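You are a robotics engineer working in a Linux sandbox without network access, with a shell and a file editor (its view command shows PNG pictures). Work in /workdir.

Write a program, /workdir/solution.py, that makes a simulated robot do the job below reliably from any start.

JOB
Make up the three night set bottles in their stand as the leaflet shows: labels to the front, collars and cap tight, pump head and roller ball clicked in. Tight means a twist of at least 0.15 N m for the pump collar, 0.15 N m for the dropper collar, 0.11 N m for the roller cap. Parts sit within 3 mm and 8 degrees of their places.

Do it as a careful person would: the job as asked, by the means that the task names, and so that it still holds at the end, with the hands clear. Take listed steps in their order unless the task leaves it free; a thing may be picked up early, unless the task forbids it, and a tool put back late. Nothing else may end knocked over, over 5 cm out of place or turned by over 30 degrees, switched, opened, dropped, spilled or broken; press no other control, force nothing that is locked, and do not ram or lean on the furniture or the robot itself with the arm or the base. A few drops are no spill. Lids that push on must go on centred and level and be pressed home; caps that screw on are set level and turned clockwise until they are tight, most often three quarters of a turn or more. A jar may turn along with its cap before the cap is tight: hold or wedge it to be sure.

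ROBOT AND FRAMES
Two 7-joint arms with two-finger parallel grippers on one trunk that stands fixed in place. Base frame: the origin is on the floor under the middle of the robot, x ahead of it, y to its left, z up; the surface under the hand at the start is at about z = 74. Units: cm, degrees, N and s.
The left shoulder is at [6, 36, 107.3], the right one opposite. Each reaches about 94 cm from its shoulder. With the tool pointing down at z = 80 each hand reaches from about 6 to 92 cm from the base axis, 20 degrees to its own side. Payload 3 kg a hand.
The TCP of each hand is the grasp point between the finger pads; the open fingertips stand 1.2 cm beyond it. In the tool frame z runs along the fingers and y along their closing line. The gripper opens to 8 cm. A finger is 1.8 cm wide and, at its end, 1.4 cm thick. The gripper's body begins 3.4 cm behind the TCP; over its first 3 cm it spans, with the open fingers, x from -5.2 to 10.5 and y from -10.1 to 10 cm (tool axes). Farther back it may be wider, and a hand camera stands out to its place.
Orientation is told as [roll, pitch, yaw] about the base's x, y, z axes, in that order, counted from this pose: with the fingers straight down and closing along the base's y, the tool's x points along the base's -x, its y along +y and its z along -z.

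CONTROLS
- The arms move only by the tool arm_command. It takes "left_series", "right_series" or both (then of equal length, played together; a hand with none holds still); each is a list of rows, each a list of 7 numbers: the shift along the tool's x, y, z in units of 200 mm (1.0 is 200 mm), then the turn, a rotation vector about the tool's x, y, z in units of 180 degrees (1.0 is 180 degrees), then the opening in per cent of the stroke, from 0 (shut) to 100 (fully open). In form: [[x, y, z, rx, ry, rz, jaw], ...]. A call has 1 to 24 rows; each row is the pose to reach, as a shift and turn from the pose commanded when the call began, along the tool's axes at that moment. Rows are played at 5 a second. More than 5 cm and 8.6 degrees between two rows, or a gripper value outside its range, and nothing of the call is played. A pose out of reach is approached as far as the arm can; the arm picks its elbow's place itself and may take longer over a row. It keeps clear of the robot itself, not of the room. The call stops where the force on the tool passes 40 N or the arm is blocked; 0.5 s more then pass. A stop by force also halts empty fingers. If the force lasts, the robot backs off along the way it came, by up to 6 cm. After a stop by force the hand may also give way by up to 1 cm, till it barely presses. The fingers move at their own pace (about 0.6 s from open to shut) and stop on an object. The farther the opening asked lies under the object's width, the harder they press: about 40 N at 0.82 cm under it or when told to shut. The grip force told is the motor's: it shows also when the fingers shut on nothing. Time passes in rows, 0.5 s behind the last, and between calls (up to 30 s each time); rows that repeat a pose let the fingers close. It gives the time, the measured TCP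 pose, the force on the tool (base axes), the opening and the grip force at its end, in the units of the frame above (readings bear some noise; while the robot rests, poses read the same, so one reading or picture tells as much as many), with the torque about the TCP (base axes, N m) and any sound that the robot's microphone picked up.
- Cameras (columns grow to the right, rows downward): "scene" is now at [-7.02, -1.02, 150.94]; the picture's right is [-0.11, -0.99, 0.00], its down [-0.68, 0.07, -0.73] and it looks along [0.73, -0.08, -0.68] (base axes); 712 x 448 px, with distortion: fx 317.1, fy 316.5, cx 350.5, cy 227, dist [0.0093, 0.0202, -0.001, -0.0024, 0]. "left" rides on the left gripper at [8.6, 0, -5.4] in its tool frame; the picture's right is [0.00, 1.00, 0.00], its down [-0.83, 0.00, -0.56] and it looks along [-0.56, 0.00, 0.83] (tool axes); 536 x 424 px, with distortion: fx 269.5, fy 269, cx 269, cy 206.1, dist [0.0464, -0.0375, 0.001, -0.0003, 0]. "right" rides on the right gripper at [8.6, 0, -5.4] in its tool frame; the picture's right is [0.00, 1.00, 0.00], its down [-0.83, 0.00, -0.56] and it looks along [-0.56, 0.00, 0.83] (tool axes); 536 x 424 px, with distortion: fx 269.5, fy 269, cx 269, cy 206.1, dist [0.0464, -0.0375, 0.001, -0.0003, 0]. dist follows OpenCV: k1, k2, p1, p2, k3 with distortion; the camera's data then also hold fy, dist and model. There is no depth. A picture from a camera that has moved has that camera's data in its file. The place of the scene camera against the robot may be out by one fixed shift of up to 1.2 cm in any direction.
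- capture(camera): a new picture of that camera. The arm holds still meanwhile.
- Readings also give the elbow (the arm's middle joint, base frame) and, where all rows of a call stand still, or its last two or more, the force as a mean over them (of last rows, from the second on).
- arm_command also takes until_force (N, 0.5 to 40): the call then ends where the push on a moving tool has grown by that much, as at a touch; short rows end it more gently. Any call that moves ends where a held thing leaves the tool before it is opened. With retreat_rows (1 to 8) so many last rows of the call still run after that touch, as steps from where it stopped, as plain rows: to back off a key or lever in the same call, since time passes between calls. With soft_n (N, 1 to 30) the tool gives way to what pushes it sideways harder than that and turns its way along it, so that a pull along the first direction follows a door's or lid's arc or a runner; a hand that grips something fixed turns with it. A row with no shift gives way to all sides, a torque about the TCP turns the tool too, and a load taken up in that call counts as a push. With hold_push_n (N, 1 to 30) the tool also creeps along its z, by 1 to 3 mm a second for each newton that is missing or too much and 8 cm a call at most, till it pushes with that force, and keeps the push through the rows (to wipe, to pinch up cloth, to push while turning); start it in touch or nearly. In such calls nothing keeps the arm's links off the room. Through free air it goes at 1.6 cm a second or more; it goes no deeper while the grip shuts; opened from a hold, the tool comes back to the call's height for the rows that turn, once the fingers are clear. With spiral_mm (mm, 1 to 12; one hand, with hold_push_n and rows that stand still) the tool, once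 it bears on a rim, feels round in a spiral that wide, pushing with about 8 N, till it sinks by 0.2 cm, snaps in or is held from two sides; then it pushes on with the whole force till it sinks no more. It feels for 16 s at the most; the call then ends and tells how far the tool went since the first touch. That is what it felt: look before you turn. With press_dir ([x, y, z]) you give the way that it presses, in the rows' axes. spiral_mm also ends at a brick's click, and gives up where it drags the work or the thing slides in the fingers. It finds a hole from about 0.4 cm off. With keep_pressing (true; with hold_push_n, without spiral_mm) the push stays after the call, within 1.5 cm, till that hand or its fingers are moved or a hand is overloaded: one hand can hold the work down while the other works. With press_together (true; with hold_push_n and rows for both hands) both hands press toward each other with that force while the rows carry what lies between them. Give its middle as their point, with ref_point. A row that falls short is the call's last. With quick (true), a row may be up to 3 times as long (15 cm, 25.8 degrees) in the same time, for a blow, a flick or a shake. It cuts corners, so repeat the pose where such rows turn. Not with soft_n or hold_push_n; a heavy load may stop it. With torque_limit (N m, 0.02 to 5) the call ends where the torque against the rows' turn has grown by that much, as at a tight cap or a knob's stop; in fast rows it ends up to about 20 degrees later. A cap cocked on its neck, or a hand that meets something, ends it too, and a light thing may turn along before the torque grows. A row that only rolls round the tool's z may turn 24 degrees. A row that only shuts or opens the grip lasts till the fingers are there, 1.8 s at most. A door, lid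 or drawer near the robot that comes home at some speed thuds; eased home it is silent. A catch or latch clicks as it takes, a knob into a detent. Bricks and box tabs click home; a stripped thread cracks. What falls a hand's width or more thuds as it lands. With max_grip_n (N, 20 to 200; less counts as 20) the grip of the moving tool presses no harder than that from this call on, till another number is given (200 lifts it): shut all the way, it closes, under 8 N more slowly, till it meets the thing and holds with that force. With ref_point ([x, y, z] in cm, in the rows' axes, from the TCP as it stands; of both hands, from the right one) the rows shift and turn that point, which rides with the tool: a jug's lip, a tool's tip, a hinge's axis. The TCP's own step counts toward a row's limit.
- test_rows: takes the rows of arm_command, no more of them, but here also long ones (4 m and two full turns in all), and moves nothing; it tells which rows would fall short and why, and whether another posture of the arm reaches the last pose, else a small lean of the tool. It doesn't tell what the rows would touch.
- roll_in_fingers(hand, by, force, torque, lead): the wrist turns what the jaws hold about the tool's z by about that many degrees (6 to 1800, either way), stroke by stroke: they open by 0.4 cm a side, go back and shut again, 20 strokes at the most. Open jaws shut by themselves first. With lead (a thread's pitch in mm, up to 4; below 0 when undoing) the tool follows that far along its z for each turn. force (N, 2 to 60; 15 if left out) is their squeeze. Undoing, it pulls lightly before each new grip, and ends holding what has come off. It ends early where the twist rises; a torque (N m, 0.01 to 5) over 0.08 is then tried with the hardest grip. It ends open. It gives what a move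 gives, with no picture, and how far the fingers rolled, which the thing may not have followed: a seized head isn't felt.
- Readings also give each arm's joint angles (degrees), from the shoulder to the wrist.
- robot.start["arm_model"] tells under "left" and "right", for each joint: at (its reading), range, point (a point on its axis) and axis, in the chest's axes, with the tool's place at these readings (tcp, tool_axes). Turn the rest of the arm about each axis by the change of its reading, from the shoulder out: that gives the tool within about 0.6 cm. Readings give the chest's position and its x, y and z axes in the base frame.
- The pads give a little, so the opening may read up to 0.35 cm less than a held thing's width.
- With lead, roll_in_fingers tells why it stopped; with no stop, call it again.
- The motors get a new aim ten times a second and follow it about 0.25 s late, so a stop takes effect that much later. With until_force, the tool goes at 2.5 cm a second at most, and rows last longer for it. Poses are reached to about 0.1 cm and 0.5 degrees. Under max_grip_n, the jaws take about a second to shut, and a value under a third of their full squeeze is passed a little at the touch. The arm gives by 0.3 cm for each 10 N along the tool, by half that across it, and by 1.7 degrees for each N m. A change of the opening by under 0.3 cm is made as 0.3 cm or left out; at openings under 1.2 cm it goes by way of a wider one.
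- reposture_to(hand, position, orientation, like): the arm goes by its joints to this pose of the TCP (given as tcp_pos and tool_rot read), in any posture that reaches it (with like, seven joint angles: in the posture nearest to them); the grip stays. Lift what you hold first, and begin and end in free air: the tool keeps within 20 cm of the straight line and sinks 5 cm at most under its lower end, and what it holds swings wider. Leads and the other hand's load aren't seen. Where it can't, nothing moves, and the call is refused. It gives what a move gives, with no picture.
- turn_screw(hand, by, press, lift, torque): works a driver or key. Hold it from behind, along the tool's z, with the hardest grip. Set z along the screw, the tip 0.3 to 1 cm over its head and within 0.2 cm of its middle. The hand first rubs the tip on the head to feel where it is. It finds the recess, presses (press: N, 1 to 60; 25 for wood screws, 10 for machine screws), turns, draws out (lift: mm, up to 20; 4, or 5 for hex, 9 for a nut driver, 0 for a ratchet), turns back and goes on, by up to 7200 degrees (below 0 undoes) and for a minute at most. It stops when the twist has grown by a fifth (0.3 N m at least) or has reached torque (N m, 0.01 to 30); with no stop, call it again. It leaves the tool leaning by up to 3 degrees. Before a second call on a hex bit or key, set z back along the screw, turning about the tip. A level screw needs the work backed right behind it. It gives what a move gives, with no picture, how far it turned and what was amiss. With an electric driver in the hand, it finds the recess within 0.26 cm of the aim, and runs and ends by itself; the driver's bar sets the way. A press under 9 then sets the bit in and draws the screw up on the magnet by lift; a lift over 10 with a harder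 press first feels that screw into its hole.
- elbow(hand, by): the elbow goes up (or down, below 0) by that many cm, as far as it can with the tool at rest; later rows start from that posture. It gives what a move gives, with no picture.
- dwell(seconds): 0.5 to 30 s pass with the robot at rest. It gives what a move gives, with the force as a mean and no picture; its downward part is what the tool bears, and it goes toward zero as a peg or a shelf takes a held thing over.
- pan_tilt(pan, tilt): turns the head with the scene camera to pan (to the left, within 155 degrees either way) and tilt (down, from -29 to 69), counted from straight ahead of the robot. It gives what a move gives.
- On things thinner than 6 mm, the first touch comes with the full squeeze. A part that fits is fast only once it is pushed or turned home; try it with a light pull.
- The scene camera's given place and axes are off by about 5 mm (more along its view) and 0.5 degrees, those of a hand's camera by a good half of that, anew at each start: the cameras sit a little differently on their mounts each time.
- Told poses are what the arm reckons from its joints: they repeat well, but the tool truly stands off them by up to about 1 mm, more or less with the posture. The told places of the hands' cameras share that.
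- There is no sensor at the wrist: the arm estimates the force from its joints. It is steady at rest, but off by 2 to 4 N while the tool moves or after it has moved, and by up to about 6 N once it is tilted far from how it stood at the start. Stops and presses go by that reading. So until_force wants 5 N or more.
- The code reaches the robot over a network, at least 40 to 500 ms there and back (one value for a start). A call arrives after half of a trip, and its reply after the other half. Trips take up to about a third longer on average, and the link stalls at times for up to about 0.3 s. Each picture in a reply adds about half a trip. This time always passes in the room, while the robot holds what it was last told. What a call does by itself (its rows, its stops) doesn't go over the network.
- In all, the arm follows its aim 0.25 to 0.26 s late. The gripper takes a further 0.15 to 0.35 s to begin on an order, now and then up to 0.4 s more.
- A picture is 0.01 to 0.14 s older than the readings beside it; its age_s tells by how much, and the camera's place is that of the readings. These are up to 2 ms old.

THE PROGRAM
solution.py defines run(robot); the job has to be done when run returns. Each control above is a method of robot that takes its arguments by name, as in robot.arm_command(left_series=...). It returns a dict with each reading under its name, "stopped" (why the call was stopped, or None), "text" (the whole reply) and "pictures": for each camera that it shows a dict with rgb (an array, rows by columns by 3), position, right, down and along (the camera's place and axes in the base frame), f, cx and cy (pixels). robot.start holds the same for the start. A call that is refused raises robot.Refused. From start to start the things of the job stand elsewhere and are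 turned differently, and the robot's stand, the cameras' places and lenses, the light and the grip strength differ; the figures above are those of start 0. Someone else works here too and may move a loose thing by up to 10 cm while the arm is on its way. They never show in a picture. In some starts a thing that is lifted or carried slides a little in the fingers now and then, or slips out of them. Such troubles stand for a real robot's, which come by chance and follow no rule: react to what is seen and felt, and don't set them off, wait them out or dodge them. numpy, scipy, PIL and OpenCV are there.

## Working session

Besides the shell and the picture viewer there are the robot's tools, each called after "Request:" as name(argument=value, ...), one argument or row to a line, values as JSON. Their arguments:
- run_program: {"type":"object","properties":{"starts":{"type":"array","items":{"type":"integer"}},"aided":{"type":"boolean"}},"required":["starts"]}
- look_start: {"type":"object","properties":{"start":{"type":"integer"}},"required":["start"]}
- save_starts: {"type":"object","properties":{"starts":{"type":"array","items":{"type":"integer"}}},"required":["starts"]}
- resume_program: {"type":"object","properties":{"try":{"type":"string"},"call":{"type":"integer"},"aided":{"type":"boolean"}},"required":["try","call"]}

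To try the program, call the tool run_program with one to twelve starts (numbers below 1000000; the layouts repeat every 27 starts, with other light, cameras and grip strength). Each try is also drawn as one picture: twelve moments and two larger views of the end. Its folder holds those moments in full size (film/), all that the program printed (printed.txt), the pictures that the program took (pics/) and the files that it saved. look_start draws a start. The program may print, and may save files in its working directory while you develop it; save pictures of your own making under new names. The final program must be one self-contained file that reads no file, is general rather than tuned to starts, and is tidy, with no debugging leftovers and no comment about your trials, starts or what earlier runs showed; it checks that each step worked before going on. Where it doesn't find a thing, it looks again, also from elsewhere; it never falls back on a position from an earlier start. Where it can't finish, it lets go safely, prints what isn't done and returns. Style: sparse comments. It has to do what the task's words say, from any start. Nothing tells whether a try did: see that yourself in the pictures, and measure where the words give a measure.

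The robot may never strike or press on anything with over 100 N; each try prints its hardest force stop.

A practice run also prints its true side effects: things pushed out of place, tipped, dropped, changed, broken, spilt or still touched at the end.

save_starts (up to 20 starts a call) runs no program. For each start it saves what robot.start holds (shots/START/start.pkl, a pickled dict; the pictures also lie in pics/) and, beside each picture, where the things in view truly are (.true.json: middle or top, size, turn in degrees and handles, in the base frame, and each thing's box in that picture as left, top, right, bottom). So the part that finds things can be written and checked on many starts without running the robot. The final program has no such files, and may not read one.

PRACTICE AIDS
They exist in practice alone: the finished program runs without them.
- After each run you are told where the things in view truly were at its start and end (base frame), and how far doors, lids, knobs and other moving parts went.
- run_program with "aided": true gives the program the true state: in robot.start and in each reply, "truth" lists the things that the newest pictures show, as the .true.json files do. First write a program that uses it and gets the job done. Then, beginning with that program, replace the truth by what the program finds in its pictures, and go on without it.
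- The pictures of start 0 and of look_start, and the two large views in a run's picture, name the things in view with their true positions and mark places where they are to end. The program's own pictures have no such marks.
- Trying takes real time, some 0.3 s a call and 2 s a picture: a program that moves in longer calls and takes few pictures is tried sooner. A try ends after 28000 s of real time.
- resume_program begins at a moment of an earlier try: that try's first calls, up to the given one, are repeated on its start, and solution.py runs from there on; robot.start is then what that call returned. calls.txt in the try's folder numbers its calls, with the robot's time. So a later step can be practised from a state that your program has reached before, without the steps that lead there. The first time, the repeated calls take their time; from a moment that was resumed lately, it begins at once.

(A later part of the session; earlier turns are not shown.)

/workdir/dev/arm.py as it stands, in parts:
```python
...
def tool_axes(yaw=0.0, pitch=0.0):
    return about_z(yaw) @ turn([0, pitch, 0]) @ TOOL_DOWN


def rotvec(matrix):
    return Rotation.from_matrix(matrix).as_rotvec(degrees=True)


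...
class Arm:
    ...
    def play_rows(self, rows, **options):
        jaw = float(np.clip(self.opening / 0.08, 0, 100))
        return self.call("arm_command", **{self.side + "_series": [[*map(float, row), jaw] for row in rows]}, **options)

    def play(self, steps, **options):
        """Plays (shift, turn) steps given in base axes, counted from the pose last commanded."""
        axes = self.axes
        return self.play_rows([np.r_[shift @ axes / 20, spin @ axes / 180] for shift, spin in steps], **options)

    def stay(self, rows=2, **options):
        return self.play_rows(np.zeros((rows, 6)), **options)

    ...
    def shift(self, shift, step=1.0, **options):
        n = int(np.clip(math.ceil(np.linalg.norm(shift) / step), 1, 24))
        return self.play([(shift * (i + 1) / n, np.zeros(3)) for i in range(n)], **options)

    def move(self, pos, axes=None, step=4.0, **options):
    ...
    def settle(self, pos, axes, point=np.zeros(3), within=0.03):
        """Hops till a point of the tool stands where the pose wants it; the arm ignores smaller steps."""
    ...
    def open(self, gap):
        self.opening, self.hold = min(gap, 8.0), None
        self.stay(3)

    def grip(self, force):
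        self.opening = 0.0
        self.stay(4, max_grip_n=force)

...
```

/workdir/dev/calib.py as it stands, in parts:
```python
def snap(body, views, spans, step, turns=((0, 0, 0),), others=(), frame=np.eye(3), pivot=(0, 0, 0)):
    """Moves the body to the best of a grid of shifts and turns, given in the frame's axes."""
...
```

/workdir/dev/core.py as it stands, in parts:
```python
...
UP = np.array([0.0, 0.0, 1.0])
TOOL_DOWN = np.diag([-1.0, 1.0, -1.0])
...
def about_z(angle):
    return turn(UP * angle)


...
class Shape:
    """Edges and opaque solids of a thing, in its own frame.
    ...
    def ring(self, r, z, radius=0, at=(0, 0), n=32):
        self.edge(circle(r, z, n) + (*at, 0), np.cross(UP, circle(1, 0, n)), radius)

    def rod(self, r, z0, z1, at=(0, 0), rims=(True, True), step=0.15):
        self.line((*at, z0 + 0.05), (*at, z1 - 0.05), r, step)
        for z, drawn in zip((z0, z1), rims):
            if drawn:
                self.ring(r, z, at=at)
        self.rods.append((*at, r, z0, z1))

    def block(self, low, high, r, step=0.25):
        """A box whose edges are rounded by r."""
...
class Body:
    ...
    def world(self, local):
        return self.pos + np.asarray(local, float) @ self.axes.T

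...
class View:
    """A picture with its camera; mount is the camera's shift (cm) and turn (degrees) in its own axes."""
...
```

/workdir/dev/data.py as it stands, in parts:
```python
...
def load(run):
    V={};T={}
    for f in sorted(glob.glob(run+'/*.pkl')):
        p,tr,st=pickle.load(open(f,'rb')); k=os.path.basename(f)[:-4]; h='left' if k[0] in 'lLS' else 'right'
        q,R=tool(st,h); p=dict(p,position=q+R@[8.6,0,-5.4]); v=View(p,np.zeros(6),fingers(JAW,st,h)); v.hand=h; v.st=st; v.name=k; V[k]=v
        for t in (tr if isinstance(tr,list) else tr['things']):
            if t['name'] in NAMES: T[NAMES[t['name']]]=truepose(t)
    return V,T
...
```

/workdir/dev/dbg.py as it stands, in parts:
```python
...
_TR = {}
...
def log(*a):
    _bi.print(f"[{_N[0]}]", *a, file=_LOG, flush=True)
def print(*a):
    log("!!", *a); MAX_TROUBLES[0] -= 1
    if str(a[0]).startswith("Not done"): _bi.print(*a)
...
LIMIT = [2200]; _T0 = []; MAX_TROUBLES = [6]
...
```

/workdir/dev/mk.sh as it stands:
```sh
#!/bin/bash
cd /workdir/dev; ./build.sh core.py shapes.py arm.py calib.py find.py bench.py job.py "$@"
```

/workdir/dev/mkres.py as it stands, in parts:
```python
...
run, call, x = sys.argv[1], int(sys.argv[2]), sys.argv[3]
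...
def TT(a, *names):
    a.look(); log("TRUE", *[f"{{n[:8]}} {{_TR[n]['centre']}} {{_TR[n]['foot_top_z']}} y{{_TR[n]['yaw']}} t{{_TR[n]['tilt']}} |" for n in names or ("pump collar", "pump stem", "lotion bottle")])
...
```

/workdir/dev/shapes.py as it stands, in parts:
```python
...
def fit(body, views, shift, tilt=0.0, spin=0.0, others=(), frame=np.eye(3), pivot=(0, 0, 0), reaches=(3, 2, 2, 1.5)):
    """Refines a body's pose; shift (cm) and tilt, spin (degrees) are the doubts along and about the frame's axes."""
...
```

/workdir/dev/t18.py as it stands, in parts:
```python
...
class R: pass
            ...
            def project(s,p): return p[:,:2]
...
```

View /workdir/m.png

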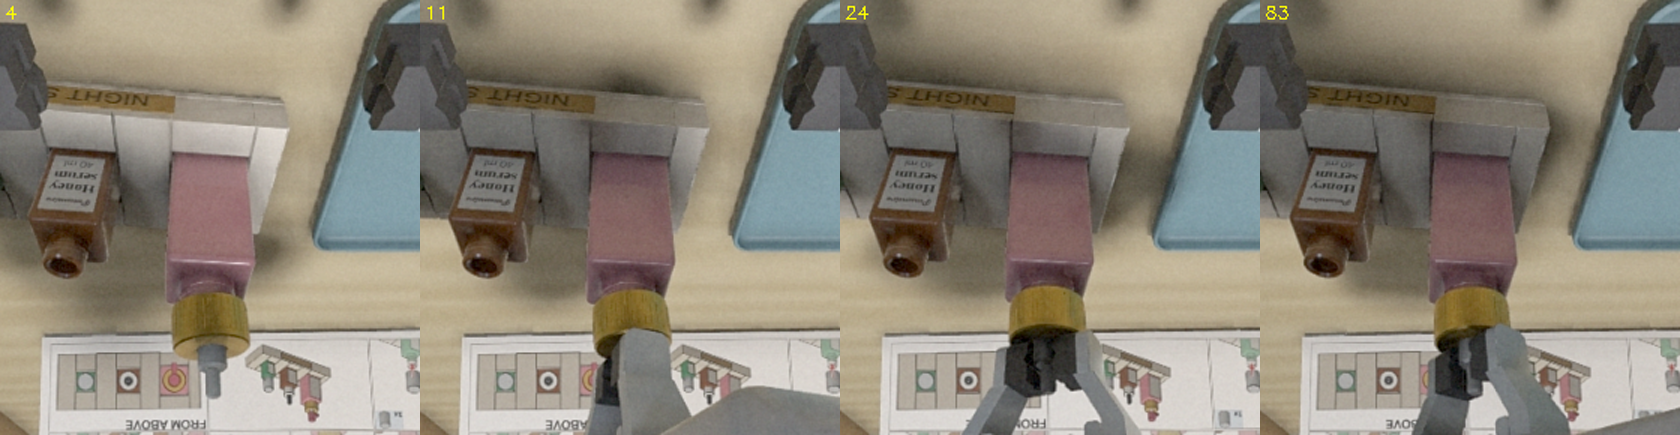

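```bash
cd /workdir/dev; cat > obs2.py <<'EOF'
import sys, glob, pickle, re
exec("".join(open(f"/workdir/dev/{f}.py").read() for f in ("core", "shapes", "arm", "calib", "find")))
def caps(run):
    logl = open(f"/workdir/runs/{run}/log.txt").read().split("\n")
    for f in sorted(glob.glob(f"/workdir/runs/{run}/v*.pkl")):
        n = int(f[-8:-4]); p, r, side, mount, eye = pickle.load(open(f, "rb"))
        if side != "right": continue
        p["rgb"] = cv2.imdecode(p["rgb"], -1)
        axes = Rotation.from_euler("xyz", r["right_tool_rot"], degrees=True).as_matrix() @ TOOL_DOWN
        v = View(dict(p, position=np.array(r["right_tcp_pos"]) + axes @ eye), mount)
        T = {x["name"]: x for x in (r["truth"] if isinstance(r["truth"], list) else r["truth"]["things"])}
        note = " ".join(l.split("] ", 1)[1][:60] for l in logl if l.startswith(f"[{n-1}] ") and not l.startswith(f"[{n-1}]   ") and "TRUE" not in l)
        yield n, v, T, note
EOF
python3 - <<'EOF'
exec(open('/workdir/dev/obs2.py').read())
L=list(caps('060_start3')); ims=[]
for i in (0,2,5,9,10,12,13,14):
    n,v,T,note=L[i]; cx,cy=v.project(np.array([73.4,10.75,85.])).astype(int)
    ims.append(cv2.resize(v.rgb[cy-50:cy+50,cx-40:cx+40,::-1],None,fx=4,fy=4,interpolation=cv2.INTER_CUBIC)); print(n,note,cx,cy)
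cv2.imwrite('/workdir/m.png',np.vstack([np.hstack(ims[:4]),np.hstack(ims[4:])]))
EOF
```

```text
4  269 143
12 FORCE 8 [ 0.1 -2.5  6.8] 269 143
21 FORCE 33 [-4.8 -1.7 33.9] 269 142
32 SCAN 0 69 [-5.3 -2.7 33. ] 269 142
34 SCAN 90 69 [ 0.4 -1.8 31.5] 269 142
39 SCAN 225 69 [-1.2 -0.4 32.6] 269 142
41 SCAN 270 69 [-3.4 -0.1 33.4] 269 142
43 SCAN 315 69 [-6.1 -1.  33.6] 269 142
```

View /workdir/m.png

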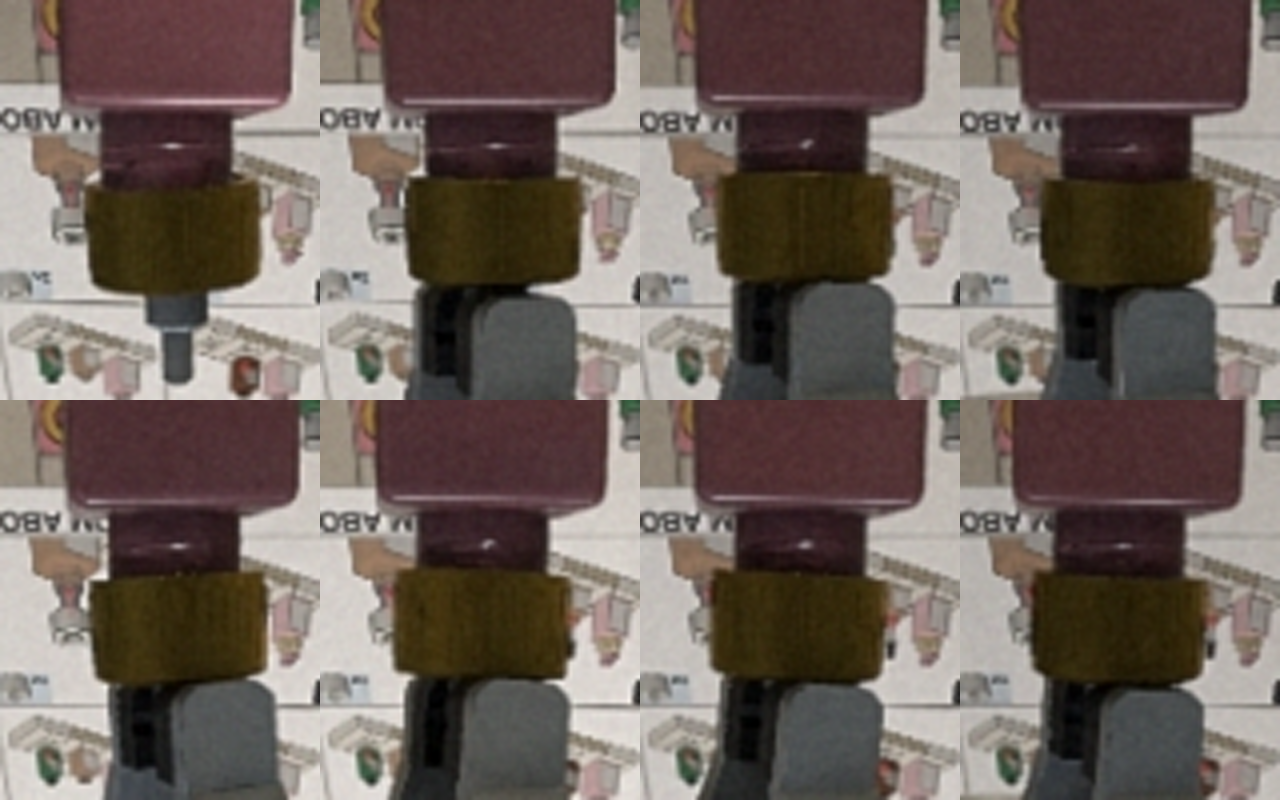

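```bash
cd /workdir/dev; python3 - <<'EOF'
exec(open('/workdir/dev/obs2.py').read())
S=Shape(); S.rod(1.6,0,1.75,rims=(False,False),step=.08); S.ring(1.6,0,n=96)
B=Shape(); B.block((-1.885,-1.885,5),(1.885,1.885,8.6),.25,.1)
rows={}
for n,v,T,note in caps('060_start3'):
    ct=T['pump collar']; bt=T['lotion bottle']
    c=Body(S,np.array([ct['centre'][0],ct['centre'][1],84.5]),np.eye(3))
    snap(c,[v],(0,.4,.4),.04); s2=fit(c,[v],(.01,.2,.2),3,0,pivot=(0,0,.9),reaches=(2,1.5,1.5,1))
    b=Body(B,np.r_[bt['centre'][:2],74.8],about_z(bt['yaw']))
    snap(b,[v],(0,.4,.4),.04); s1=fit(b,[v],(.01,.2,.2),(2,.01),.01,pivot=(0,0,8.6),reaches=(2,1.5,1.5,1))
    z=c.world((0,0,.9))[2]; zb=b.world((0,0,8.6))[2]
    w=note.split()
    if w and w[0]=='SCAN': rows.setdefault(w[2],[]).append(f"{w[1]}:{z:.3f}/{T['pump stem']['centre'][2]-83:.1f}t{T['pump stem']['tilt']}"); rows[w[2]].append('') ; last=T['pump stem']['yaw']; rows[w[2]][-1]=''; rows.setdefault('y'+w[2],last)
    else: print(n,note,f"{z:.3f} b {zb:.3f} tilt {(c.axes[:2,2]*57.3).round(1)} {s2:.2f} {s1:.2f}",ct['centre'],T['pump stem']['yaw'])
for k,r in rows.items():
    if not k.startswith('y'): print(rows['y'+k],*[x for x in r if x])
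EOF
```

```text
4  85.627 b 83.266 tilt [-0.3  1.7] 0.79 0.78 [73.5, 10.8, 85.4] -74.0
10  85.528 b 83.273 tilt [-0.2  3.2] 0.95 0.81 [73.4, 10.8, 85.4] -73.0
12 FORCE 8 [ 0.1 -2.5  6.8] 85.469 b 83.230 tilt [ 0.  -0.7] 1.00 0.58 [73.4, 10.9, 85.4] -73.0
14 FORCE 16 [-2.9 -1.2  2.3] 85.528 b 83.284 tilt [-0.2  4.3] 0.99 0.67 [73.4, 10.8, 85.5] -75.0
18 FORCE 24 [-4.4  0.4 22.6] 85.479 b 83.296 tilt [0.1 2.2] 0.92 0.71 [73.4, 10.7, 85.4] -75.0
21 FORCE 33 [-4.8 -1.7 33.9] 85.421 b 83.268 tilt [-1.2 -0.4] 0.96 0.79 [73.4, 10.7, 85.3] -75.0
25 FORCE 8 [-2.1 -1.9  6.8] 85.453 b 83.277 tilt [ 0.2 -0. ] 0.96 0.77 [73.3, 10.8, 85.4] -76.0
28 FORCE 33 [-9.8  2.1 33.4] 85.408 b 83.276 tilt [-0.5  0.2] 0.92 0.80 [73.4, 10.7, 85.3] -75.0
245  85.472 b 83.289 tilt [ 0.1 -1.3] 0.95 0.72 [73.3, 10.7, 85.4] 12.0
247  85.474 b 83.288 tilt [ 0.1 -1.3] 0.97 0.78 [73.3, 10.7, 85.4] 12.0
-75.0 None:85.413/0.1t1 0:85.516/0.1t4 90:85.412/0.1t2 180:85.335/0.1t2 225:85.374/0.1t2 270:85.411/0.1t3 315:85.453/0.1t3 None:85.416/0.1t0
-106.0 None:85.371/0.0t0 0:85.452/0.0t4 90:85.458/0.1t3 180:85.338/0.1t2 225:85.337/0.0t2 270:85.388/0.0t3 315:85.427/0.0t3 None:85.375/0.0t0
-137.0 None:85.378/0.0t1 0:85.454/0.0t3 90:85.438/0.1t3 180:85.340/0.0t2 225:85.330/0.0t2 270:85.387/0.0t3 315:85.392/0.0t3 None:85.375/0.0t0
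-168.0 None:85.435/0.1t1 0:85.518/0.1t3 90:85.440/0.1t2 180:85.337/0.1t2 225:85.355/0.1t2 270:85.430/0.1t3 315:85.445/0.1t3 None:85.430/0.1t1
162.0 None:85.373/0.0t0 0:85.448/0.0t3 90:85.472/0.1t3 180:85.338/0.1t3 225:85.337/0.1t2 270:85.369/0.0t2 315:85.413/0.0t3 None:85.367/0.0t0
133.0 None:85.397/0.0t0 0:85.463/0.0t3 90:85.419/0.1t3 180:85.320/0.0t3 225:85.342/0.0t2 270:85.367/0.0t2 315:85.417/0.0t3 None:85.378/0.0t0
102.0 None:85.417/0.1t1 0:85.513/0.1t4 90:85.458/0.1t3 180:85.339/0.1t2 225:85.354/0.1t2 270:85.403/0.1t3 315:85.463/0.1t3 None:85.418/0.1t1
73.0 None:85.372/0.0t1 0:85.478/0.0t4 90:85.441/0.1t3 180:85.336/0.1t2 225:85.337/0.0t2 270:85.402/0.0t3 315:85.435/0.0t3 None:85.386/0.0t0
43.0 None:85.379/0.0t1 0:85.504/0.1t4 90:85.442/0.1t3 180:85.339/0.0t2 225:85.348/0.0t2 270:85.379/0.0t3 315:85.408/0.1t3 None:85.375/0.0t1
12.0 None:85.448/0.1t1 0:85.514/0.1t3 90:85.455/0.1t2 180:85.354/0.1t2 225:85.378/0.1t2 270:85.432/0.1t3 315:85.455/0.1t3 None:85.423/0.1t0
```

```bash
cd /workdir/dev
cat > x3.py <<'EOF'
def hold_at(a, pos, axes, force, base, tol=.1):
    for _ in range(8):
        miss = np.r_[(pos - a.pos)[:2], (a.force[2] - base - force) / 18]
        spin = rotvec(axes @ a.axes.T)
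        if np.linalg.norm(miss[:2]) < .08 and abs(miss[2]) < tol and np.linalg.norm(spin) < .7: break
        miss[2] = np.clip(miss[2], -.7, .8)
        if a.play([(miss * k / 3, spin * k / 3) for k in (1, 2, 3)])["stopped"]: break

def experiment(job):
    LIMIT[0] = 900
    a, b = job.arms
    C = np.array([73.33, 10.75, 85.4])
    a.opening = 1.8; a.move(C + UP * 12, tool_axes(0))
    H = tool_axes(0, -70)
    b.opening = 8
    cam = C + (-20.5, 0, -.6); tcp = cam - H @ b.eye_in_tool
    b.call("reposture_to", hand="right", position=list(tcp + (-6, -3, 6)), orientation=[0, -70, 0])
    b.play([((tcp - b.pos) * k / 12, rotvec(H @ b.axes.T) * k / 12) for k in range(1, 13)], until_force=10)
    yaw = 30; A = tool_axes(yaw)
    P = np.r_[C[:2], 87.62]
    a.move(C + UP * 6, A, 2); a.move(P + UP * .5, A, 1); a.settle(P + UP * .4, A, within=.05)
    a.opening = 1.4; a.stay(3); fa = 0
    a.shift(-UP * .9, .1, until_force=6); a.grip(200); TT(b)
    def caught(tag):
        hold_at(a, P, tool_axes(a.yaw), 3, 0); a.open(1.8); a.shift(.5 * UP); a.call("dwell", seconds=2); log("FREE", tag); TT(b)
        if _TR["pump collar"]["centre"][2] < 85.31: log("CAUGHT?", tag); return True
        a.opening = 1.4; a.shift(-UP * 1.2, .1, until_force=6); a.grip(200)
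    hold_at(a, P, A, 25, 0); hold_at(a, P, A, 35, 0)
    for k in range(20):
        a.play_rows([(0, 0, 0, 0, 0, 2.5 / 180)] * 7)
        if a.force[2] < 33.5: hold_at(a, P, tool_axes(a.yaw), 35, 0)
        log("SLOW", round(a.yaw, 1), a.force); TT(b)
    if caught("slow"): return
    for k in range(10):
        hold_at(a, P, tool_axes(a.yaw), 25, 0, .2)
        a.play_rows([(0, 0, 0, 0, 0, 2.8 / 180)] * 3)
        r = a.shift(np.array([-.17, .05, -1]) * 3.0, 1.5); log("PUSH", round(a.yaw, 1), r["stopped"]); TT(b)
    if caught("push"): return
EOF
python3 mkres.py 052_start3 213 x3.py
cat > obs3.py <<'EOF'
exec(open('/workdir/dev/obs2.py').read())
S=Shape(); S.rod(1.6,0,1.75,rims=(False,False),step=.08); S.ring(1.6,0,n=96)
for n,v,T,note in caps(sys.argv[1]):
    ct=T['pump collar']
    c=Body(S,np.array([ct['centre'][0],ct['centre'][1],84.5]),np.eye(3))
    snap(c,[v],(0,.4,.4),.04); s2=fit(c,[v],(.01,.2,.2),3,0,pivot=(0,0,.9),reaches=(2,1.5,1.5,1))
    print(n,note[:45],f"z {c.world((0,0,.9))[2]-.09:.3f} tilt {(c.axes[:2,2]*57.3).round(1)} {s2:.2f}",ct['centre'][2],ct['foot_top_z'],f"y{ct['yaw']} stem",T['pump stem']['centre'][2],T['pump stem']['yaw'],T['pump stem']['tilt'])
EOF
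```

```text
['lotion bottle', 'serum bottle', 'eye gel bottle', 'pump stem'] pump collar
```

Request:
resume_program(
  try="052_start3",
  call=213,
  aided=true,
)

```text
start 3: the program ran to its end; ended at 508 s after 144 calls; force stops 11, the hardest at 57 N; side effects: lotion engine is still touched; lotion collar is still touched; picture: runs/061_start3/film.png
truly, at the start (base frame, cm): bottle stand middle [72.9, 4.2, 75.4], turned -94.0 degrees; lotion bottle middle [76.0, 34.5, 79.4], turned -76.0 degrees; serum bottle middle [77.2, -14.7, 78.4], turned -104.0 degrees; eye gel bottle middle [76.0, 24.0, 78.0], turned -102.0 degrees; pump stem middle [76.5, 41.0, 79.8], turned -90.0 degrees; dropper pipette middle [79.5, -31.5, 79.2], turned -84.0 degrees; pump collar middle [69.0, 37.0, 75.3], turned -90.0 degrees; pump head middle [69.2, 27.8, 75.3], turned -20.0 degrees; dropper collar middle [70.6, -18.9, 75.3], turned -84.0 degrees; roller ball middle [72.6, -32.3, 75.7], turned -84.0 degrees; roller cap middle [75.2, -24.5, 76.0], turned -84.0 degrees; left serum tray middle [73.0, 31.5, 78.2], turned -90.0 degrees; right serum tray middle [75.0, -22.5, 77.3], turned -84.0 degrees
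truly, at the end (base frame, cm): bottle stand middle [72.8, 4.3, 75.4], turned -95.0 degrees; lotion bottle middle [73.4, 10.6, 79.8], turned -5.0 degrees; serum bottle middle [72.8, 4.3, 78.8], turned -96.0 degrees; eye gel bottle middle [72.2, -1.7, 78.4], turned -95.0 degrees; pump stem middle [73.4, 10.7, 83.1], turned -147.0 degrees; dropper pipette middle [79.5, -31.5, 79.2], turned -84.0 degrees; pump collar middle [73.5, 10.7, 85.4], turned 168.0 degrees; pump head middle [69.2, 27.8, 75.3], turned -20.0 degrees; dropper collar middle [70.6, -18.9, 75.3], turned -84.0 degrees; roller cap middle [75.2, -24.5, 76.0], turned -84.0 degrees; left serum tray middle [73.0, 31.5, 78.2], turned -90.0 degrees; night set leaflet middle [105.0, 15.0, 87.3], turned -88.0 degrees; right serum tray middle [75.0, -22.5, 77.3], turned -84.0 degrees
```

```bash
cd /workdir/dev; python3 obs3.py 061_start3; grep -a "CAUGHT\|PUSH\|Trace\|ABORT" ../runs/061_start3/log.txt | cut -c1-150
```

```text
11  z 85.493 tilt [-0.2  0.7] 0.79 85.4 [84.4, 86.5] y-101.0 stem 83.1 -73.0 3
19 SLOW 27.6 [-6.9 -1.7 36.1] z 85.313 tilt [0.4 0.2] 0.94 85.3 [84.4, 86.3] y-115.0 stem 83.1 -75.0 2
21 SLOW 25.3 [-7.9 -0.1 34.9] z 85.313 tilt [ 0.4 -0.2] 0.99 85.3 [84.4, 86.3] y-118.0 stem 83.1 -77.0 2
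23 SLOW 22.6 [-7.1 -0.3 35.1] z 85.254 tilt [0.6 0. ] 0.96 85.3 [84.3, 86.2] y-120.0 stem 83.0 -80.0 2
26 SLOW 20.2 [-6.7 -0.6 34.1] z 85.250 tilt [ 0.6 -0. ] 0.98 85.3 [84.3, 86.2] y-123.0 stem 83.0 -82.0 2
28 SLOW 17.7 [-7.  -1.  36.2] z 85.252 tilt [0.6 0.2] 0.92 85.3 [84.3, 86.3] y-125.0 stem 83.0 -84.0 2
30 SLOW 15.0 [-7.7  0.5 36. ] z 85.255 tilt [ 0.6 -0. ] 0.96 85.3 [84.3, 86.3] y-128.0 stem 83.0 -87.0 2
32 SLOW 12.5 [-9.4 -0.9 36.4] z 85.267 tilt [0.5 0. ] 0.93 85.3 [84.3, 86.3] y-130.0 stem 83.0 -89.0 2
34 SLOW 10.2 [-6.4 -1.5 37.6] z 85.260 tilt [0.6 0. ] 0.96 85.3 [84.4, 86.3] y-133.0 stem 83.0 -92.0 2
36 SLOW 7.6 [-6.5  0.9 36.7] z 85.266 tilt [0.6 0.1] 0.96 85.3 [84.3, 86.3] y-135.0 stem 83.0 -94.0 2
44 SLOW 5.2 [-9.6  0.1 33.4] z 85.309 tilt [ 0.5 -0.9] 0.94 85.3 [84.4, 86.3] y-138.0 stem 83.1 -97.0 2
46 SLOW 2.7 [-7.6  0.4 34.4] z 85.318 tilt [-1.  -0.7] 0.93 85.3 [84.4, 86.3] y-140.0 stem 83.1 -99.0 2
48 SLOW 0.4 [-10.   -0.5  38. ] z 85.306 tilt [ 0.4 -1.1] 0.95 85.3 [84.4, 86.3] y-143.0 stem 83.1 -101.0 2
50 SLOW -2.3 [-8.6 -1.5 36. ] z 85.253 tilt [ 0.6 -0.7] 0.96 85.3 [84.3, 86.2] y-145.0 stem 83.0 -104.0 2
52 SLOW -4.7 [-6.2 -0.6 36.4] z 85.257 tilt [ 0.6 -0.3] 0.92 85.3 [84.3, 86.2] y-148.0 stem 83.0 -106.0 2
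54 SLOW -7.1 [-7.4  0.7 38.3] z 85.258 tilt [ 0.6 -0.3] 0.86 85.3 [84.3, 86.2] y-150.0 stem 83.0 -108.0 2
56 SLOW -9.6 [-9.3 -0.4 37.5] z 85.265 tilt [ 0.6 -0.3] 0.90 85.3 [84.4, 86.3] y-153.0 stem 83.0 -111.0 2
58 SLOW -12.6 [-7.2  0.3 35.9] z 85.268 tilt [ 0.6 -0.2] 0.92 85.3 [84.4, 86.3] y-156.0 stem 83.0 -114.0 2
60 SLOW -14.8 [-8.   0.4 36.2] z 85.268 tilt [ 0.6 -0.2] 0.99 85.3 [84.4, 86.2] y-158.0 stem 83.0 -116.0 2
62 SLOW -17.3 [-5.3  1.9 36.7] z 85.292 tilt [ 0.1 -1.2] 0.87 85.3 [84.4, 86.3] y-160.0 stem 83.0 -119.0 2
64 SLOW -19.9 [-8.1 -0.5 37. ] z 85.304 tilt [ 0.5 -1.3] 0.91 85.3 [84.4, 86.3] y-163.0 stem 83.1 -121.0 2
73 FREE slow z 85.362 tilt [ 0.2 -1.7] 0.73 85.4 [84.4, 86.3] y-164.0 stem 83.1 -122.0 2
82 PUSH -22.4 stopped in row 3 (left hand): the  z 85.339 tilt [0.2 0.2] 0.86 85.4 [84.5, 86.3] y-166.0 stem 83.1 -124.0 0
87 PUSH -25.1 stopped in row 3 (left hand): the  z 85.329 tilt [0.2 0.2] 0.81 85.4 [84.5, 86.3] y-169.0 stem 83.1 -126.0 1
93 PUSH -28.0 stopped in row 3 (left hand): the  z 85.343 tilt [ 0.2 -0.1] 0.90 85.4 [84.5, 86.3] y-172.0 stem 83.1 -129.0 0
100 PUSH -30.8 stopped in row 3 (left hand): the  z 85.336 tilt [ 0.2 -0. ] 0.90 85.4 [84.5, 86.3] y-175.0 stem 83.1 -132.0 0
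106 PUSH -33.5 stopped in row 3 (left hand): the  z 85.338 tilt [ 0.2 -0. ] 0.96 85.4 [84.5, 86.3] y-177.0 stem 83.1 -134.0 0
113 PUSH -36.2 stopped in row 3 (left hand): the  z 85.312 tilt [ 0.3 -0.6] 0.96 85.4 [84.5, 86.3] y-180.0 stem 83.1 -137.0 0
118 PUSH -39.2 stopped in row 3 (left hand): the  z 85.331 tilt [ 0.3 -0.1] 0.83 85.4 [84.5, 86.3] y177.0 stem 83.1 -140.0 0
123 PUSH -41.5 stopped in row 3 (left hand): the  z 85.335 tilt [0.2 0.1] 0.89 85.4 [84.5, 86.3] y175.0 stem 83.1 -142.0 0
128 PUSH -44.0 stopped in row 3 (left hand): the  z 85.337 tilt [ 0.2 -0.3] 0.87 85.4 [84.5, 86.3] y172.0 stem 83.1 -145.0 0
136 PUSH -46.7 stopped in row 3 (left hand): the  z 85.319 tilt [ 0.3 -0.7] 0.93 85.4 [84.5, 86.3] y170.0 stem 83.1 -147.0 0
142 FREE push z 85.353 tilt [ 0.1 -1.7] 0.91 85.4 [84.4, 86.3] y168.0 stem 83.1 -147.0 2
[81] PUSH -22.4 stopped in row 3 (left hand): the force on the tool passed its limit at 57 N (the readings are from after the stop); the commanded pos
[86] PUSH -25.1 stopped in row 3 (left hand): the force on the tool passed its limit at 53 N (the readings are from after the stop); the commanded pos
[92] PUSH -28.0 stopped in row 3 (left hand): the force on the tool passed its limit at 53 N (the readings are from after the stop); the commanded pos
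[99] PUSH -30.8 stopped in row 3 (left hand): the force on the tool passed its limit at 50 N (the readings are from after the stop); the commanded pos
[105] PUSH -33.5 stopped in row 3 (left hand): the force on the tool passed its limit at 53 N (the readings are from after the stop); the commanded po
[112] PUSH -36.2 stopped in row 3 (left hand): the force on the tool passed its limit at 54 N (the readings are from after the stop); the commanded po
[117] PUSH -39.2 stopped in row 3 (left hand): the force on the tool passed its limit at 56 N (the readings are from after the stop); the commanded po
[122] PUSH -41.5 stopped in row 3 (left hand): the force on the tool passed its limit at 50 N (the readings are from after the stop); the commanded po
[127] PUSH -44.0 stopped in row 3 (left hand): the force on the tool passed its limit at 47 N (the readings are from after the stop); the commanded po
[135] PUSH -46.7 stopped in row 3 (left hand): the force on the tool passed its limit at 50 N (the readings are from after the stop); the commanded po
```

```bash
cd /workdir/runs; for r in 043_start3 054_start3; do echo == $r; grep -a "passed its limit\|TRUE" $r/log.txt | sed 's/stops so far.*passed its limit//; s/(the readings.*//' | cut -c1-170 | head -40; done; sed -n '/^def experiment/,$p' 054_start3/solution.py; tail -22 043_start3/solution.py
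```

```text
== 043_start3
[8]   262s l arm_11  p[73.57 10.64 87.5 ] r[0.3, -1.3, -3.9] F[-1.4, 0.7, 6.2] Tz0.05 g1.46/0.5  at 54 N 
[10] TRUE pump col [73.4, 10.6, 85.4] [84.4, 86.4] y-37.0 t2 | pump ste [73.5, 10.6, 83.1] [77.9, 88.4] y-70.0 t2 | lotion b [73.4, 10.6, 79.8] [74.8, 84.8] y-94.0 t0 |
[13]   266s l arm_7  p[73.71 10.57 87.49] r[-0.2, -1.6, -3.8] F[-2.6, 0.3, 5.5] Tz-0.04 g1.46/0.1  at 49 N 
[15] TRUE pump col [73.4, 10.6, 85.4] [84.4, 86.4] y-38.0 t2 | pump ste [73.5, 10.6, 83.1] [77.9, 88.4] y-71.0 t2 | lotion b [73.4, 10.6, 79.8] [74.8, 84.8] y-94.0 t0 |
[18]   270s l arm_5  p[73.45 10.57 87.51] r[0.0, 0.4, -4.3] F[-1.1, -0.1, 3.2] Tz0.01 g1.46/0.0  at 40 N 
[20] TRUE pump col [73.4, 10.6, 85.4] [84.4, 86.3] y-38.0 t1 | pump ste [73.5, 10.6, 83.1] [77.9, 88.3] y-71.0 t1 | lotion b [73.4, 10.6, 79.8] [74.8, 84.8] y-94.0 t0 |
[23]   274s l arm_5  p[73.54 10.59 87.5 ] r[0.0, -1.4, -4.3] F[-0.6, -1.5, 4.9] Tz-0.13 g1.49/0.4  at 64 N 
[25] TRUE pump col [73.4, 10.6, 85.4] [84.4, 86.3] y-38.0 t2 | pump ste [73.5, 10.6, 83.1] [77.9, 88.4] y-72.0 t2 | lotion b [73.4, 10.6, 79.8] [74.8, 84.8] y-94.0 t0 |
[28]   277s l arm_3  p[73.4  10.58 87.5 ] r[-0.2, -0.1, -4.0] F[-0.2, -0.1, 5.9] Tz-0.04 g1.46/0.1  at 42 N 
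[30] TRUE pump col [73.4, 10.6, 85.4] [84.4, 86.3] y-38.0 t1 | pump ste [73.5, 10.6, 83.1] [77.9, 88.3] y-72.0 t1 | lotion b [73.4, 10.6, 79.8] [74.8, 84.8] y-94.0 t0 |
[33]   281s l arm_3  p[73.36 10.58 87.48] r[0.3, 0.1, -4.0] F[0.8, -0.3, 1.8] Tz0.05 g1.46/0.0  at 43 N 
[35] TRUE pump col [73.4, 10.6, 85.4] [84.4, 86.3] y-38.0 t1 | pump ste [73.5, 10.6, 83.1] [77.9, 88.3] y-72.0 t1 | lotion b [73.4, 10.6, 79.8] [74.8, 84.8] y-94.0 t0 |
[39]   285s l arm_3  p[73.51 10.58 87.48] r[-0.2, -0.8, -4.1] F[-1.4, -0.1, 6.8] Tz0.05 g1.46/0.4  at 61 N 
[41] TRUE pump col [73.4, 10.6, 85.4] [84.4, 86.3] y-39.0 t1 | pump ste [73.5, 10.6, 83.1] [77.9, 88.3] y-72.0 t1 | lotion b [73.4, 10.6, 79.8] [74.8, 84.8] y-94.0 t0 |
[45]   292s l arm_3  p[73.51 10.56 87.48] r[0.1, -0.9, -4.1] F[-2.6, -0.4, 4.1] Tz-0.02 g1.49/0.6  at 64 N 
[47] TRUE pump col [73.4, 10.6, 85.4] [84.4, 86.3] y-38.0 t1 | pump ste [73.5, 10.6, 83.1] [77.9, 88.3] y-72.0 t1 | lotion b [73.4, 10.6, 79.8] [74.8, 84.8] y-94.0 t0 |
[50]   295s l arm_2  p[73.52 10.6  87.49] r[-0.2, -1.0, -4.1] F[0.4, 0.8, 5.3] Tz-0.09 g1.46/0.0  at 66 N 
[52] TRUE pump col [73.4, 10.6, 85.4] [84.4, 86.3] y-38.0 t2 | pump ste [73.5, 10.6, 83.1] [77.9, 88.4] y-72.0 t2 | lotion b [73.4, 10.6, 79.8] [74.8, 84.8] y-94.0 t0 |
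[56]   300s l arm_2  p[73.42 10.55 87.48] r[0.1, -0.6, -4.1] F[-2.8, 0.6, 4.9] Tz-0.06 g1.46/0.0  at 71 N 
[58] TRUE pump col [73.4, 10.6, 85.4] [84.4, 86.3] y-38.0 t2 | pump ste [73.5, 10.6, 83.1] [77.9, 88.4] y-72.0 t2 | lotion b [73.4, 10.6, 79.8] [74.8, 84.8] y-94.0 t0 |
[61]   303s l arm_1  p[73.43 10.53 87.47] r[0.1, -0.5, -4.1] F[0.4, -0.4, 3.2] Tz0.2 g1.46/0.0  at 67 N 
[63] TRUE pump col [73.4, 10.6, 85.4] [84.4, 86.3] y-38.0 t1 | pump ste [73.5, 10.6, 83.1] [77.9, 88.3] y-72.0 t1 | lotion b [73.4, 10.6, 79.8] [74.8, 84.8] y-94.0 t0 |
[65] TRUE pump col [73.4, 10.6, 85.4] [84.4, 86.3] y-38.0 t1 | pump ste [73.5, 10.6, 83.1] [77.9, 88.3] y-72.0 t1 | lotion b [73.4, 10.6, 79.8] [74.8, 84.8] y-94.0 t0 |
== 054_start3
[7]   358s l arm_9  p[73.37 10.75 87.64] r[-0.5, -0.2, 25.0] F[-1.8, -1.5, 3.2] Tz0.03 g1.08/31.5  at 43 N 
[12] TRUE pump col [73.3, 10.7, 85.4] [84.4, 86.3] y-178.0 t1 | pump ste [73.3, 10.8, 83.1] [77.9, 88.4] y175.0 t1 | lotion b [73.3, 10.7, 79.8] [74.8, 84.8] y-5.0 t0 |
[18]   376s l arm_4 {'quick': True} p[73.52 10.71 87.55] r[0.4, -1.1, -26.5] F[-4.1, -0.2, 6.0] Tz-0.14 g1.11/31.5  at 55 N 
[18] PLUNGE 1.5 stopped in row 2 (left hand): the force on the tool passed its limit at 55 N 
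[21] TRUE pump col [73.3, 10.7, 85.4] [84.4, 86.3] y100.0 t1 | pump ste [73.3, 10.8, 83.1] [77.9, 88.3] y96.0 t1 | lotion b [73.3, 10.7, 79.8] [74.8, 84.8] y-5.0 t0 |
[27]   391s l arm_4 {'quick': True} p[73.53 10.69 87.57] r[0.1, -1.6, -22.4] F[-2.0, -0.2, 6.6] Tz0.1 g1.11/32.3  at 53 N 
[27] PLUNGE 2.0 stopped in row 2 (left hand): the force on the tool passed its limit at 53 N 
[31] TRUE pump col [73.3, 10.7, 85.4] [84.4, 86.3] y19.0 t1 | pump ste [73.3, 10.7, 83.1] [77.9, 88.3] y16.0 t1 | lotion b [73.3, 10.6, 79.8] [74.8, 84.8] y-5.0 t0 |
[37]   406s l arm_4 {'quick': True} p[73.55 10.66 87.55] r[0.0, -1.1, -19.0] F[-3.9, 0.6, 5.4] Tz-0.04 g1.11/32.3  at 56 N 
[37] PLUNGE 2.5 stopped in row 2 (left hand): the force on the tool passed its limit at 56 N 
[40] TRUE pump col [73.3, 10.7, 85.4] [84.5, 86.3] y-56.0 t0 | pump ste [73.3, 10.7, 83.1] [77.9, 88.3] y-55.0 t0 | lotion b [73.3, 10.6, 79.8] [74.8, 84.8] y-5.0 t0 |
[48]   423s l arm_4 {'quick': True} p[73.5  10.73 87.54] r[-0.1, -0.7, -15.7] F[-3.9, 0.1, 6.0] Tz0.03 g1.08/32.5  at 47 N 
[48] PLUNGE 3.0 stopped in row 2 (left hand): the force on the tool passed its limit at 47 N 
[51] TRUE pump col [73.4, 10.6, 85.4] [84.4, 86.3] y-124.0 t2 | pump ste [73.3, 10.7, 83.1] [77.9, 88.4] y-125.0 t2 | lotion b [73.3, 10.6, 79.8] [74.8, 84.8] y-5.0 t0 |
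[57]   437s l arm_4 {'quick': True} p[73.45 10.69 87.54] r[-0.1, -1.3, -19.3] F[-2.2, 1.0, 6.6] Tz0.05 g1.05/31.7  at 55 N 
[57] PLUNGE 3.0 stopped in row 2 (left hand): the force on the tool passed its limit at 55 N 
[61] TRUE pump col [73.4, 10.6, 85.4] [84.4, 86.4] y159.0 t2 | pump ste [73.3, 10.8, 83.1] [77.9, 88.4] y154.0 t2 | lotion b [73.3, 10.7, 79.8] [74.8, 84.8] y-5.0 t0 |
[67]   451s l arm_4 {'quick': True} p[73.51 10.75 87.55] r[0.2, -1.0, -16.8] F[-3.0, 0.6, 3.2] Tz-0.12 g1.08/31.7  at 48 N 
[67] PLUNGE 3.0 stopped in row 2 (left hand): the force on the tool passed its limit at 48 N 
[70] TRUE pump col [73.3, 10.7, 85.4] [84.5, 86.3] y86.0 t0 | pump ste [73.3, 10.8, 83.1] [77.9, 88.3] y80.0 t0 | lotion b [73.3, 10.7, 79.8] [74.8, 84.8] y-5.0 t0 |
def experiment(job):
    LIMIT[0] = 400
    a = job.arms[0]; D = np.array([-.17, .05, -1])
    A = tool_axes(60); P = np.array([73.40, 10.75, 87.5])
    a.move(P + UP * 2.5, A); a.open(1.6)
    for extra in (1.0, 1.5, 2.0, 2.5, 3.0, 3.0, 3.0):
        a.move(P + UP * .6, A, 1)
        a.settle(P + UP * .4, A, within=.05)
        a.shift(UP * -.8, .1, until_force=5); a.grip(200)
        a.play([(D * 1.9 * min(k / 6, 1), -UP * 8 * k) for k in range(1, 10)])
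        r = a.play([(D * extra, -UP * 22 * k) for k in range(1, 5)], quick=True)
        log("PLUNGE", extra, r["stopped"])
        if a.force[2] > 6: a.shift(-D * (a.force[2] - 3) / 16, .5)
        a.open(1.6); a.shift(UP * .5); TT(a)
        if _TR["pump collar"]["centre"][2] < 85.29: break
    C = np.array([73.42, 10.57, 86.2]); D = np.array([-.17, .05, -1]); Y = 75
    a.opening = 0
    def TT():
        a.look(); log("TRUE", *[f"{n[:8]} {_TR[n]['centre']} {_TR[n]['foot_top_z']} y{_TR[n]['yaw']} t{_TR[n]['tilt']} |" for n in ("pump collar", "pump stem", "lotion bottle")])
    def regrip():
        a.open(4.4); a.move(C + UP * .3, tool_axes(Y), 1); a.settle(C, tool_axes(Y), within=.06); a.grip(60)
    def check(tag):
        a.move([*C[:2], a.pos[2] + .6], tool_axes(a.yaw), .3); a.look()
        up = _TR["lotion bottle"]["foot_top_z"][0] > 74.95
        log("RESULT", tag, "ENGAGED" if up else "free", _TR["pump stem"]["foot_top_z"], _TR["pump collar"]["foot_top_z"])
        a.shift([0, 0, -.6], .3)
        return up
    import re
    A = tool_axes(-4); P = np.array([73.44, 10.57, 87.5])
    a.open(4.4); a.shift([0, 0, 3]); a.move(P + UP * 2.5, A); a.open(1.5); a.move(P + UP * .5, A, 1)
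    for step in (1, 1.5, 2, 2, 2.5, 2.5, 3, 3, 3.5, 4, 4.5):
        a.move(P + UP * 1.7, A); a.settle(P + UP * 1.5, A, within=.05)
        rows = [(-UP * min(step * k, 1.5) + D * max(step * k - 1.5, 0), np.zeros(3)) for k in range(1, int(12 / step))]
        r = a.play(rows)
        a.move(P + UP * 1, A); TT()
        if _TR["pump collar"]["centre"][2] < 85.29 or any(f"at {n} N" in r["text"] for n in range(90, 300)): break
    a.shift([0, 0, 5]); TT()
```

```bash
cd /workdir/dev
cat > x4.py <<'EOF'
def hold_at(a, pos, axes, force, base, tol=.1):
    for _ in range(8):
        miss = np.r_[(pos - a.pos)[:2], (a.force[2] - base - force) / 20]
        spin = rotvec(axes @ a.axes.T)
        if np.linalg.norm(miss[:2]) < .08 and abs(miss[2]) < tol and np.linalg.norm(spin) < .9: break
        miss[2] = np.clip(miss[2], -.7, .8)
        if a.play([(miss * k / 3, spin * k / 3) for k in (1, 2, 3)])["stopped"]: break

def experiment(job):
    LIMIT[0] = 500
    a, b = job.arms
    C = np.array([73.33, 10.75, 85.4])
    a.opening = 1.8; a.move(C + UP * 12, tool_axes(0))
    yaw = -160; A = tool_axes(yaw); P = np.r_[C[:2], 87.62]
    a.move(C + UP * 8, A)
    a.move(C + UP * 6, A, 2); a.move(P + UP * .5, A, 1); a.settle(P + UP * .4, A, within=.05)
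    a.opening = 1.4; a.stay(3); fa = a.force[2]
    a.shift(-UP * .9, .1, until_force=6); a.grip(200)
    hold_at(a, P, A, 15, fa); TT(a)
    H = tool_axes(180, 98); log(H)
    b.opening = 5.5
    G = C + (-.5, 0, -.45)
    b.call("reposture_to", hand="right", position=list(C + (-20, -3, 8)), orientation=[0, 85, 180])
    b.play([((G + (-7, 0, .5) - b.pos) * k / 12, rotvec(H @ b.axes.T) * k / 12) for k in range(1, 13)], until_force=10); TT(b)
    b.play([((G - b.pos) * k / 20, rotvec(H @ b.axes.T) * k / 20) for k in range(1, 21)], until_force=6); TT(b)
    if np.linalg.norm(b.pos - G) > .4: log("BLOCKED"); b.shift(np.array([-8., 0, 0])); return
    b.settle(G, H, within=.06); fb = b.force[2]; b.grip(200); TT(b)
    def both(tag): r = a.stay(2); log(tag, round(a.yaw, 1), "L", r["left_ft_force"], "R", r["right_ft_force"], r["right_tcp_pos"], "base", fa, fb); TT(b)
    for f in (25, 34):
        hold_at(b, G, H, f, 0); hold_at(a, P, tool_axes(a.yaw), f, 0); both("LOAD")
    for k in range(12):
        r = a.play_rows([(0, 0, 0, 0, 0, 3.5 / 180)] * 3)
        if b.force[2] < 32: hold_at(b, G, H, 34, 0)
        if a.force[2] < 32: hold_at(a, P, tool_axes(a.yaw), 34, 0)
        both("SLOW")
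    hold_at(b, G, H, 0, fb); b.open(5.5); hold_at(a, P, tool_axes(a.yaw), 2, fa); a.open(1.8); a.shift(UP * 1.5); b.shift(np.array([-6., 0, 0])); a.call("dwell", seconds=2); log("FREE"); TT(b)
EOF
python3 mkres.py 052_start3 213 x4.py
```

```text
['lotion bottle', 'serum bottle', 'eye gel bottle', 'pump stem'] pump collar
```

Request:
resume_program(
  try="052_start3",
  call=213,
  aided=true,
)

```text
start 3: the program ran to its end; ended at 470 s after 107 calls; force stops 1, the hardest at 42 N; side effects: none; picture: runs/062_start3/film.png
truly, at the start (base frame, cm): bottle stand middle [72.9, 4.2, 75.4], turned -94.0 degrees; lotion bottle middle [76.0, 34.5, 79.4], turned -76.0 degrees; serum bottle middle [77.2, -14.7, 78.4], turned -104.0 degrees; eye gel bottle middle [76.0, 24.0, 78.0], turned -102.0 degrees; pump stem middle [76.5, 41.0, 79.8], turned -90.0 degrees; dropper pipette middle [79.5, -31.5, 79.2], turned -84.0 degrees; pump collar middle [69.0, 37.0, 75.3], turned -90.0 degrees; pump head middle [69.2, 27.8, 75.3], turned -20.0 degrees; dropper collar middle [70.6, -18.9, 75.3], turned -84.0 degrees; roller ball middle [72.6, -32.3, 75.7], turned -84.0 degrees; roller cap middle [75.2, -24.5, 76.0], turned -84.0 degrees; left serum tray middle [73.0, 31.5, 78.2], turned -90.0 degrees; right serum tray middle [75.0, -22.5, 77.3], turned -84.0 degrees
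truly, at the end (base frame, cm): bottle stand middle [72.7, 4.3, 75.4], turned -95.0 degrees; lotion bottle middle [73.3, 10.7, 79.8], turned -5.0 degrees; serum bottle middle [72.7, 4.3, 78.8], turned -96.0 degrees; eye gel bottle middle [72.2, -1.7, 78.4], turned -94.0 degrees; pump stem middle [73.3, 10.8, 83.1], turned -84.0 degrees; dropper pipette middle [79.5, -31.5, 79.2], turned -84.0 degrees; pump collar middle [73.3, 10.7, 85.4], turned -107.0 degrees; pump head middle [69.2, 27.8, 75.3], turned -20.0 degrees; dropper collar middle [70.6, -18.9, 75.3], turned -84.0 degrees; roller cap middle [75.2, -24.5, 76.0], turned -84.0 degrees; left serum tray middle [73.0, 31.5, 78.2], turned -90.0 degrees; night set leaflet middle [105.0, 15.0, 87.3], turned -88.0 degrees; right serum tray middle [75.0, -22.5, 77.3], turned -84.0 degrees
```

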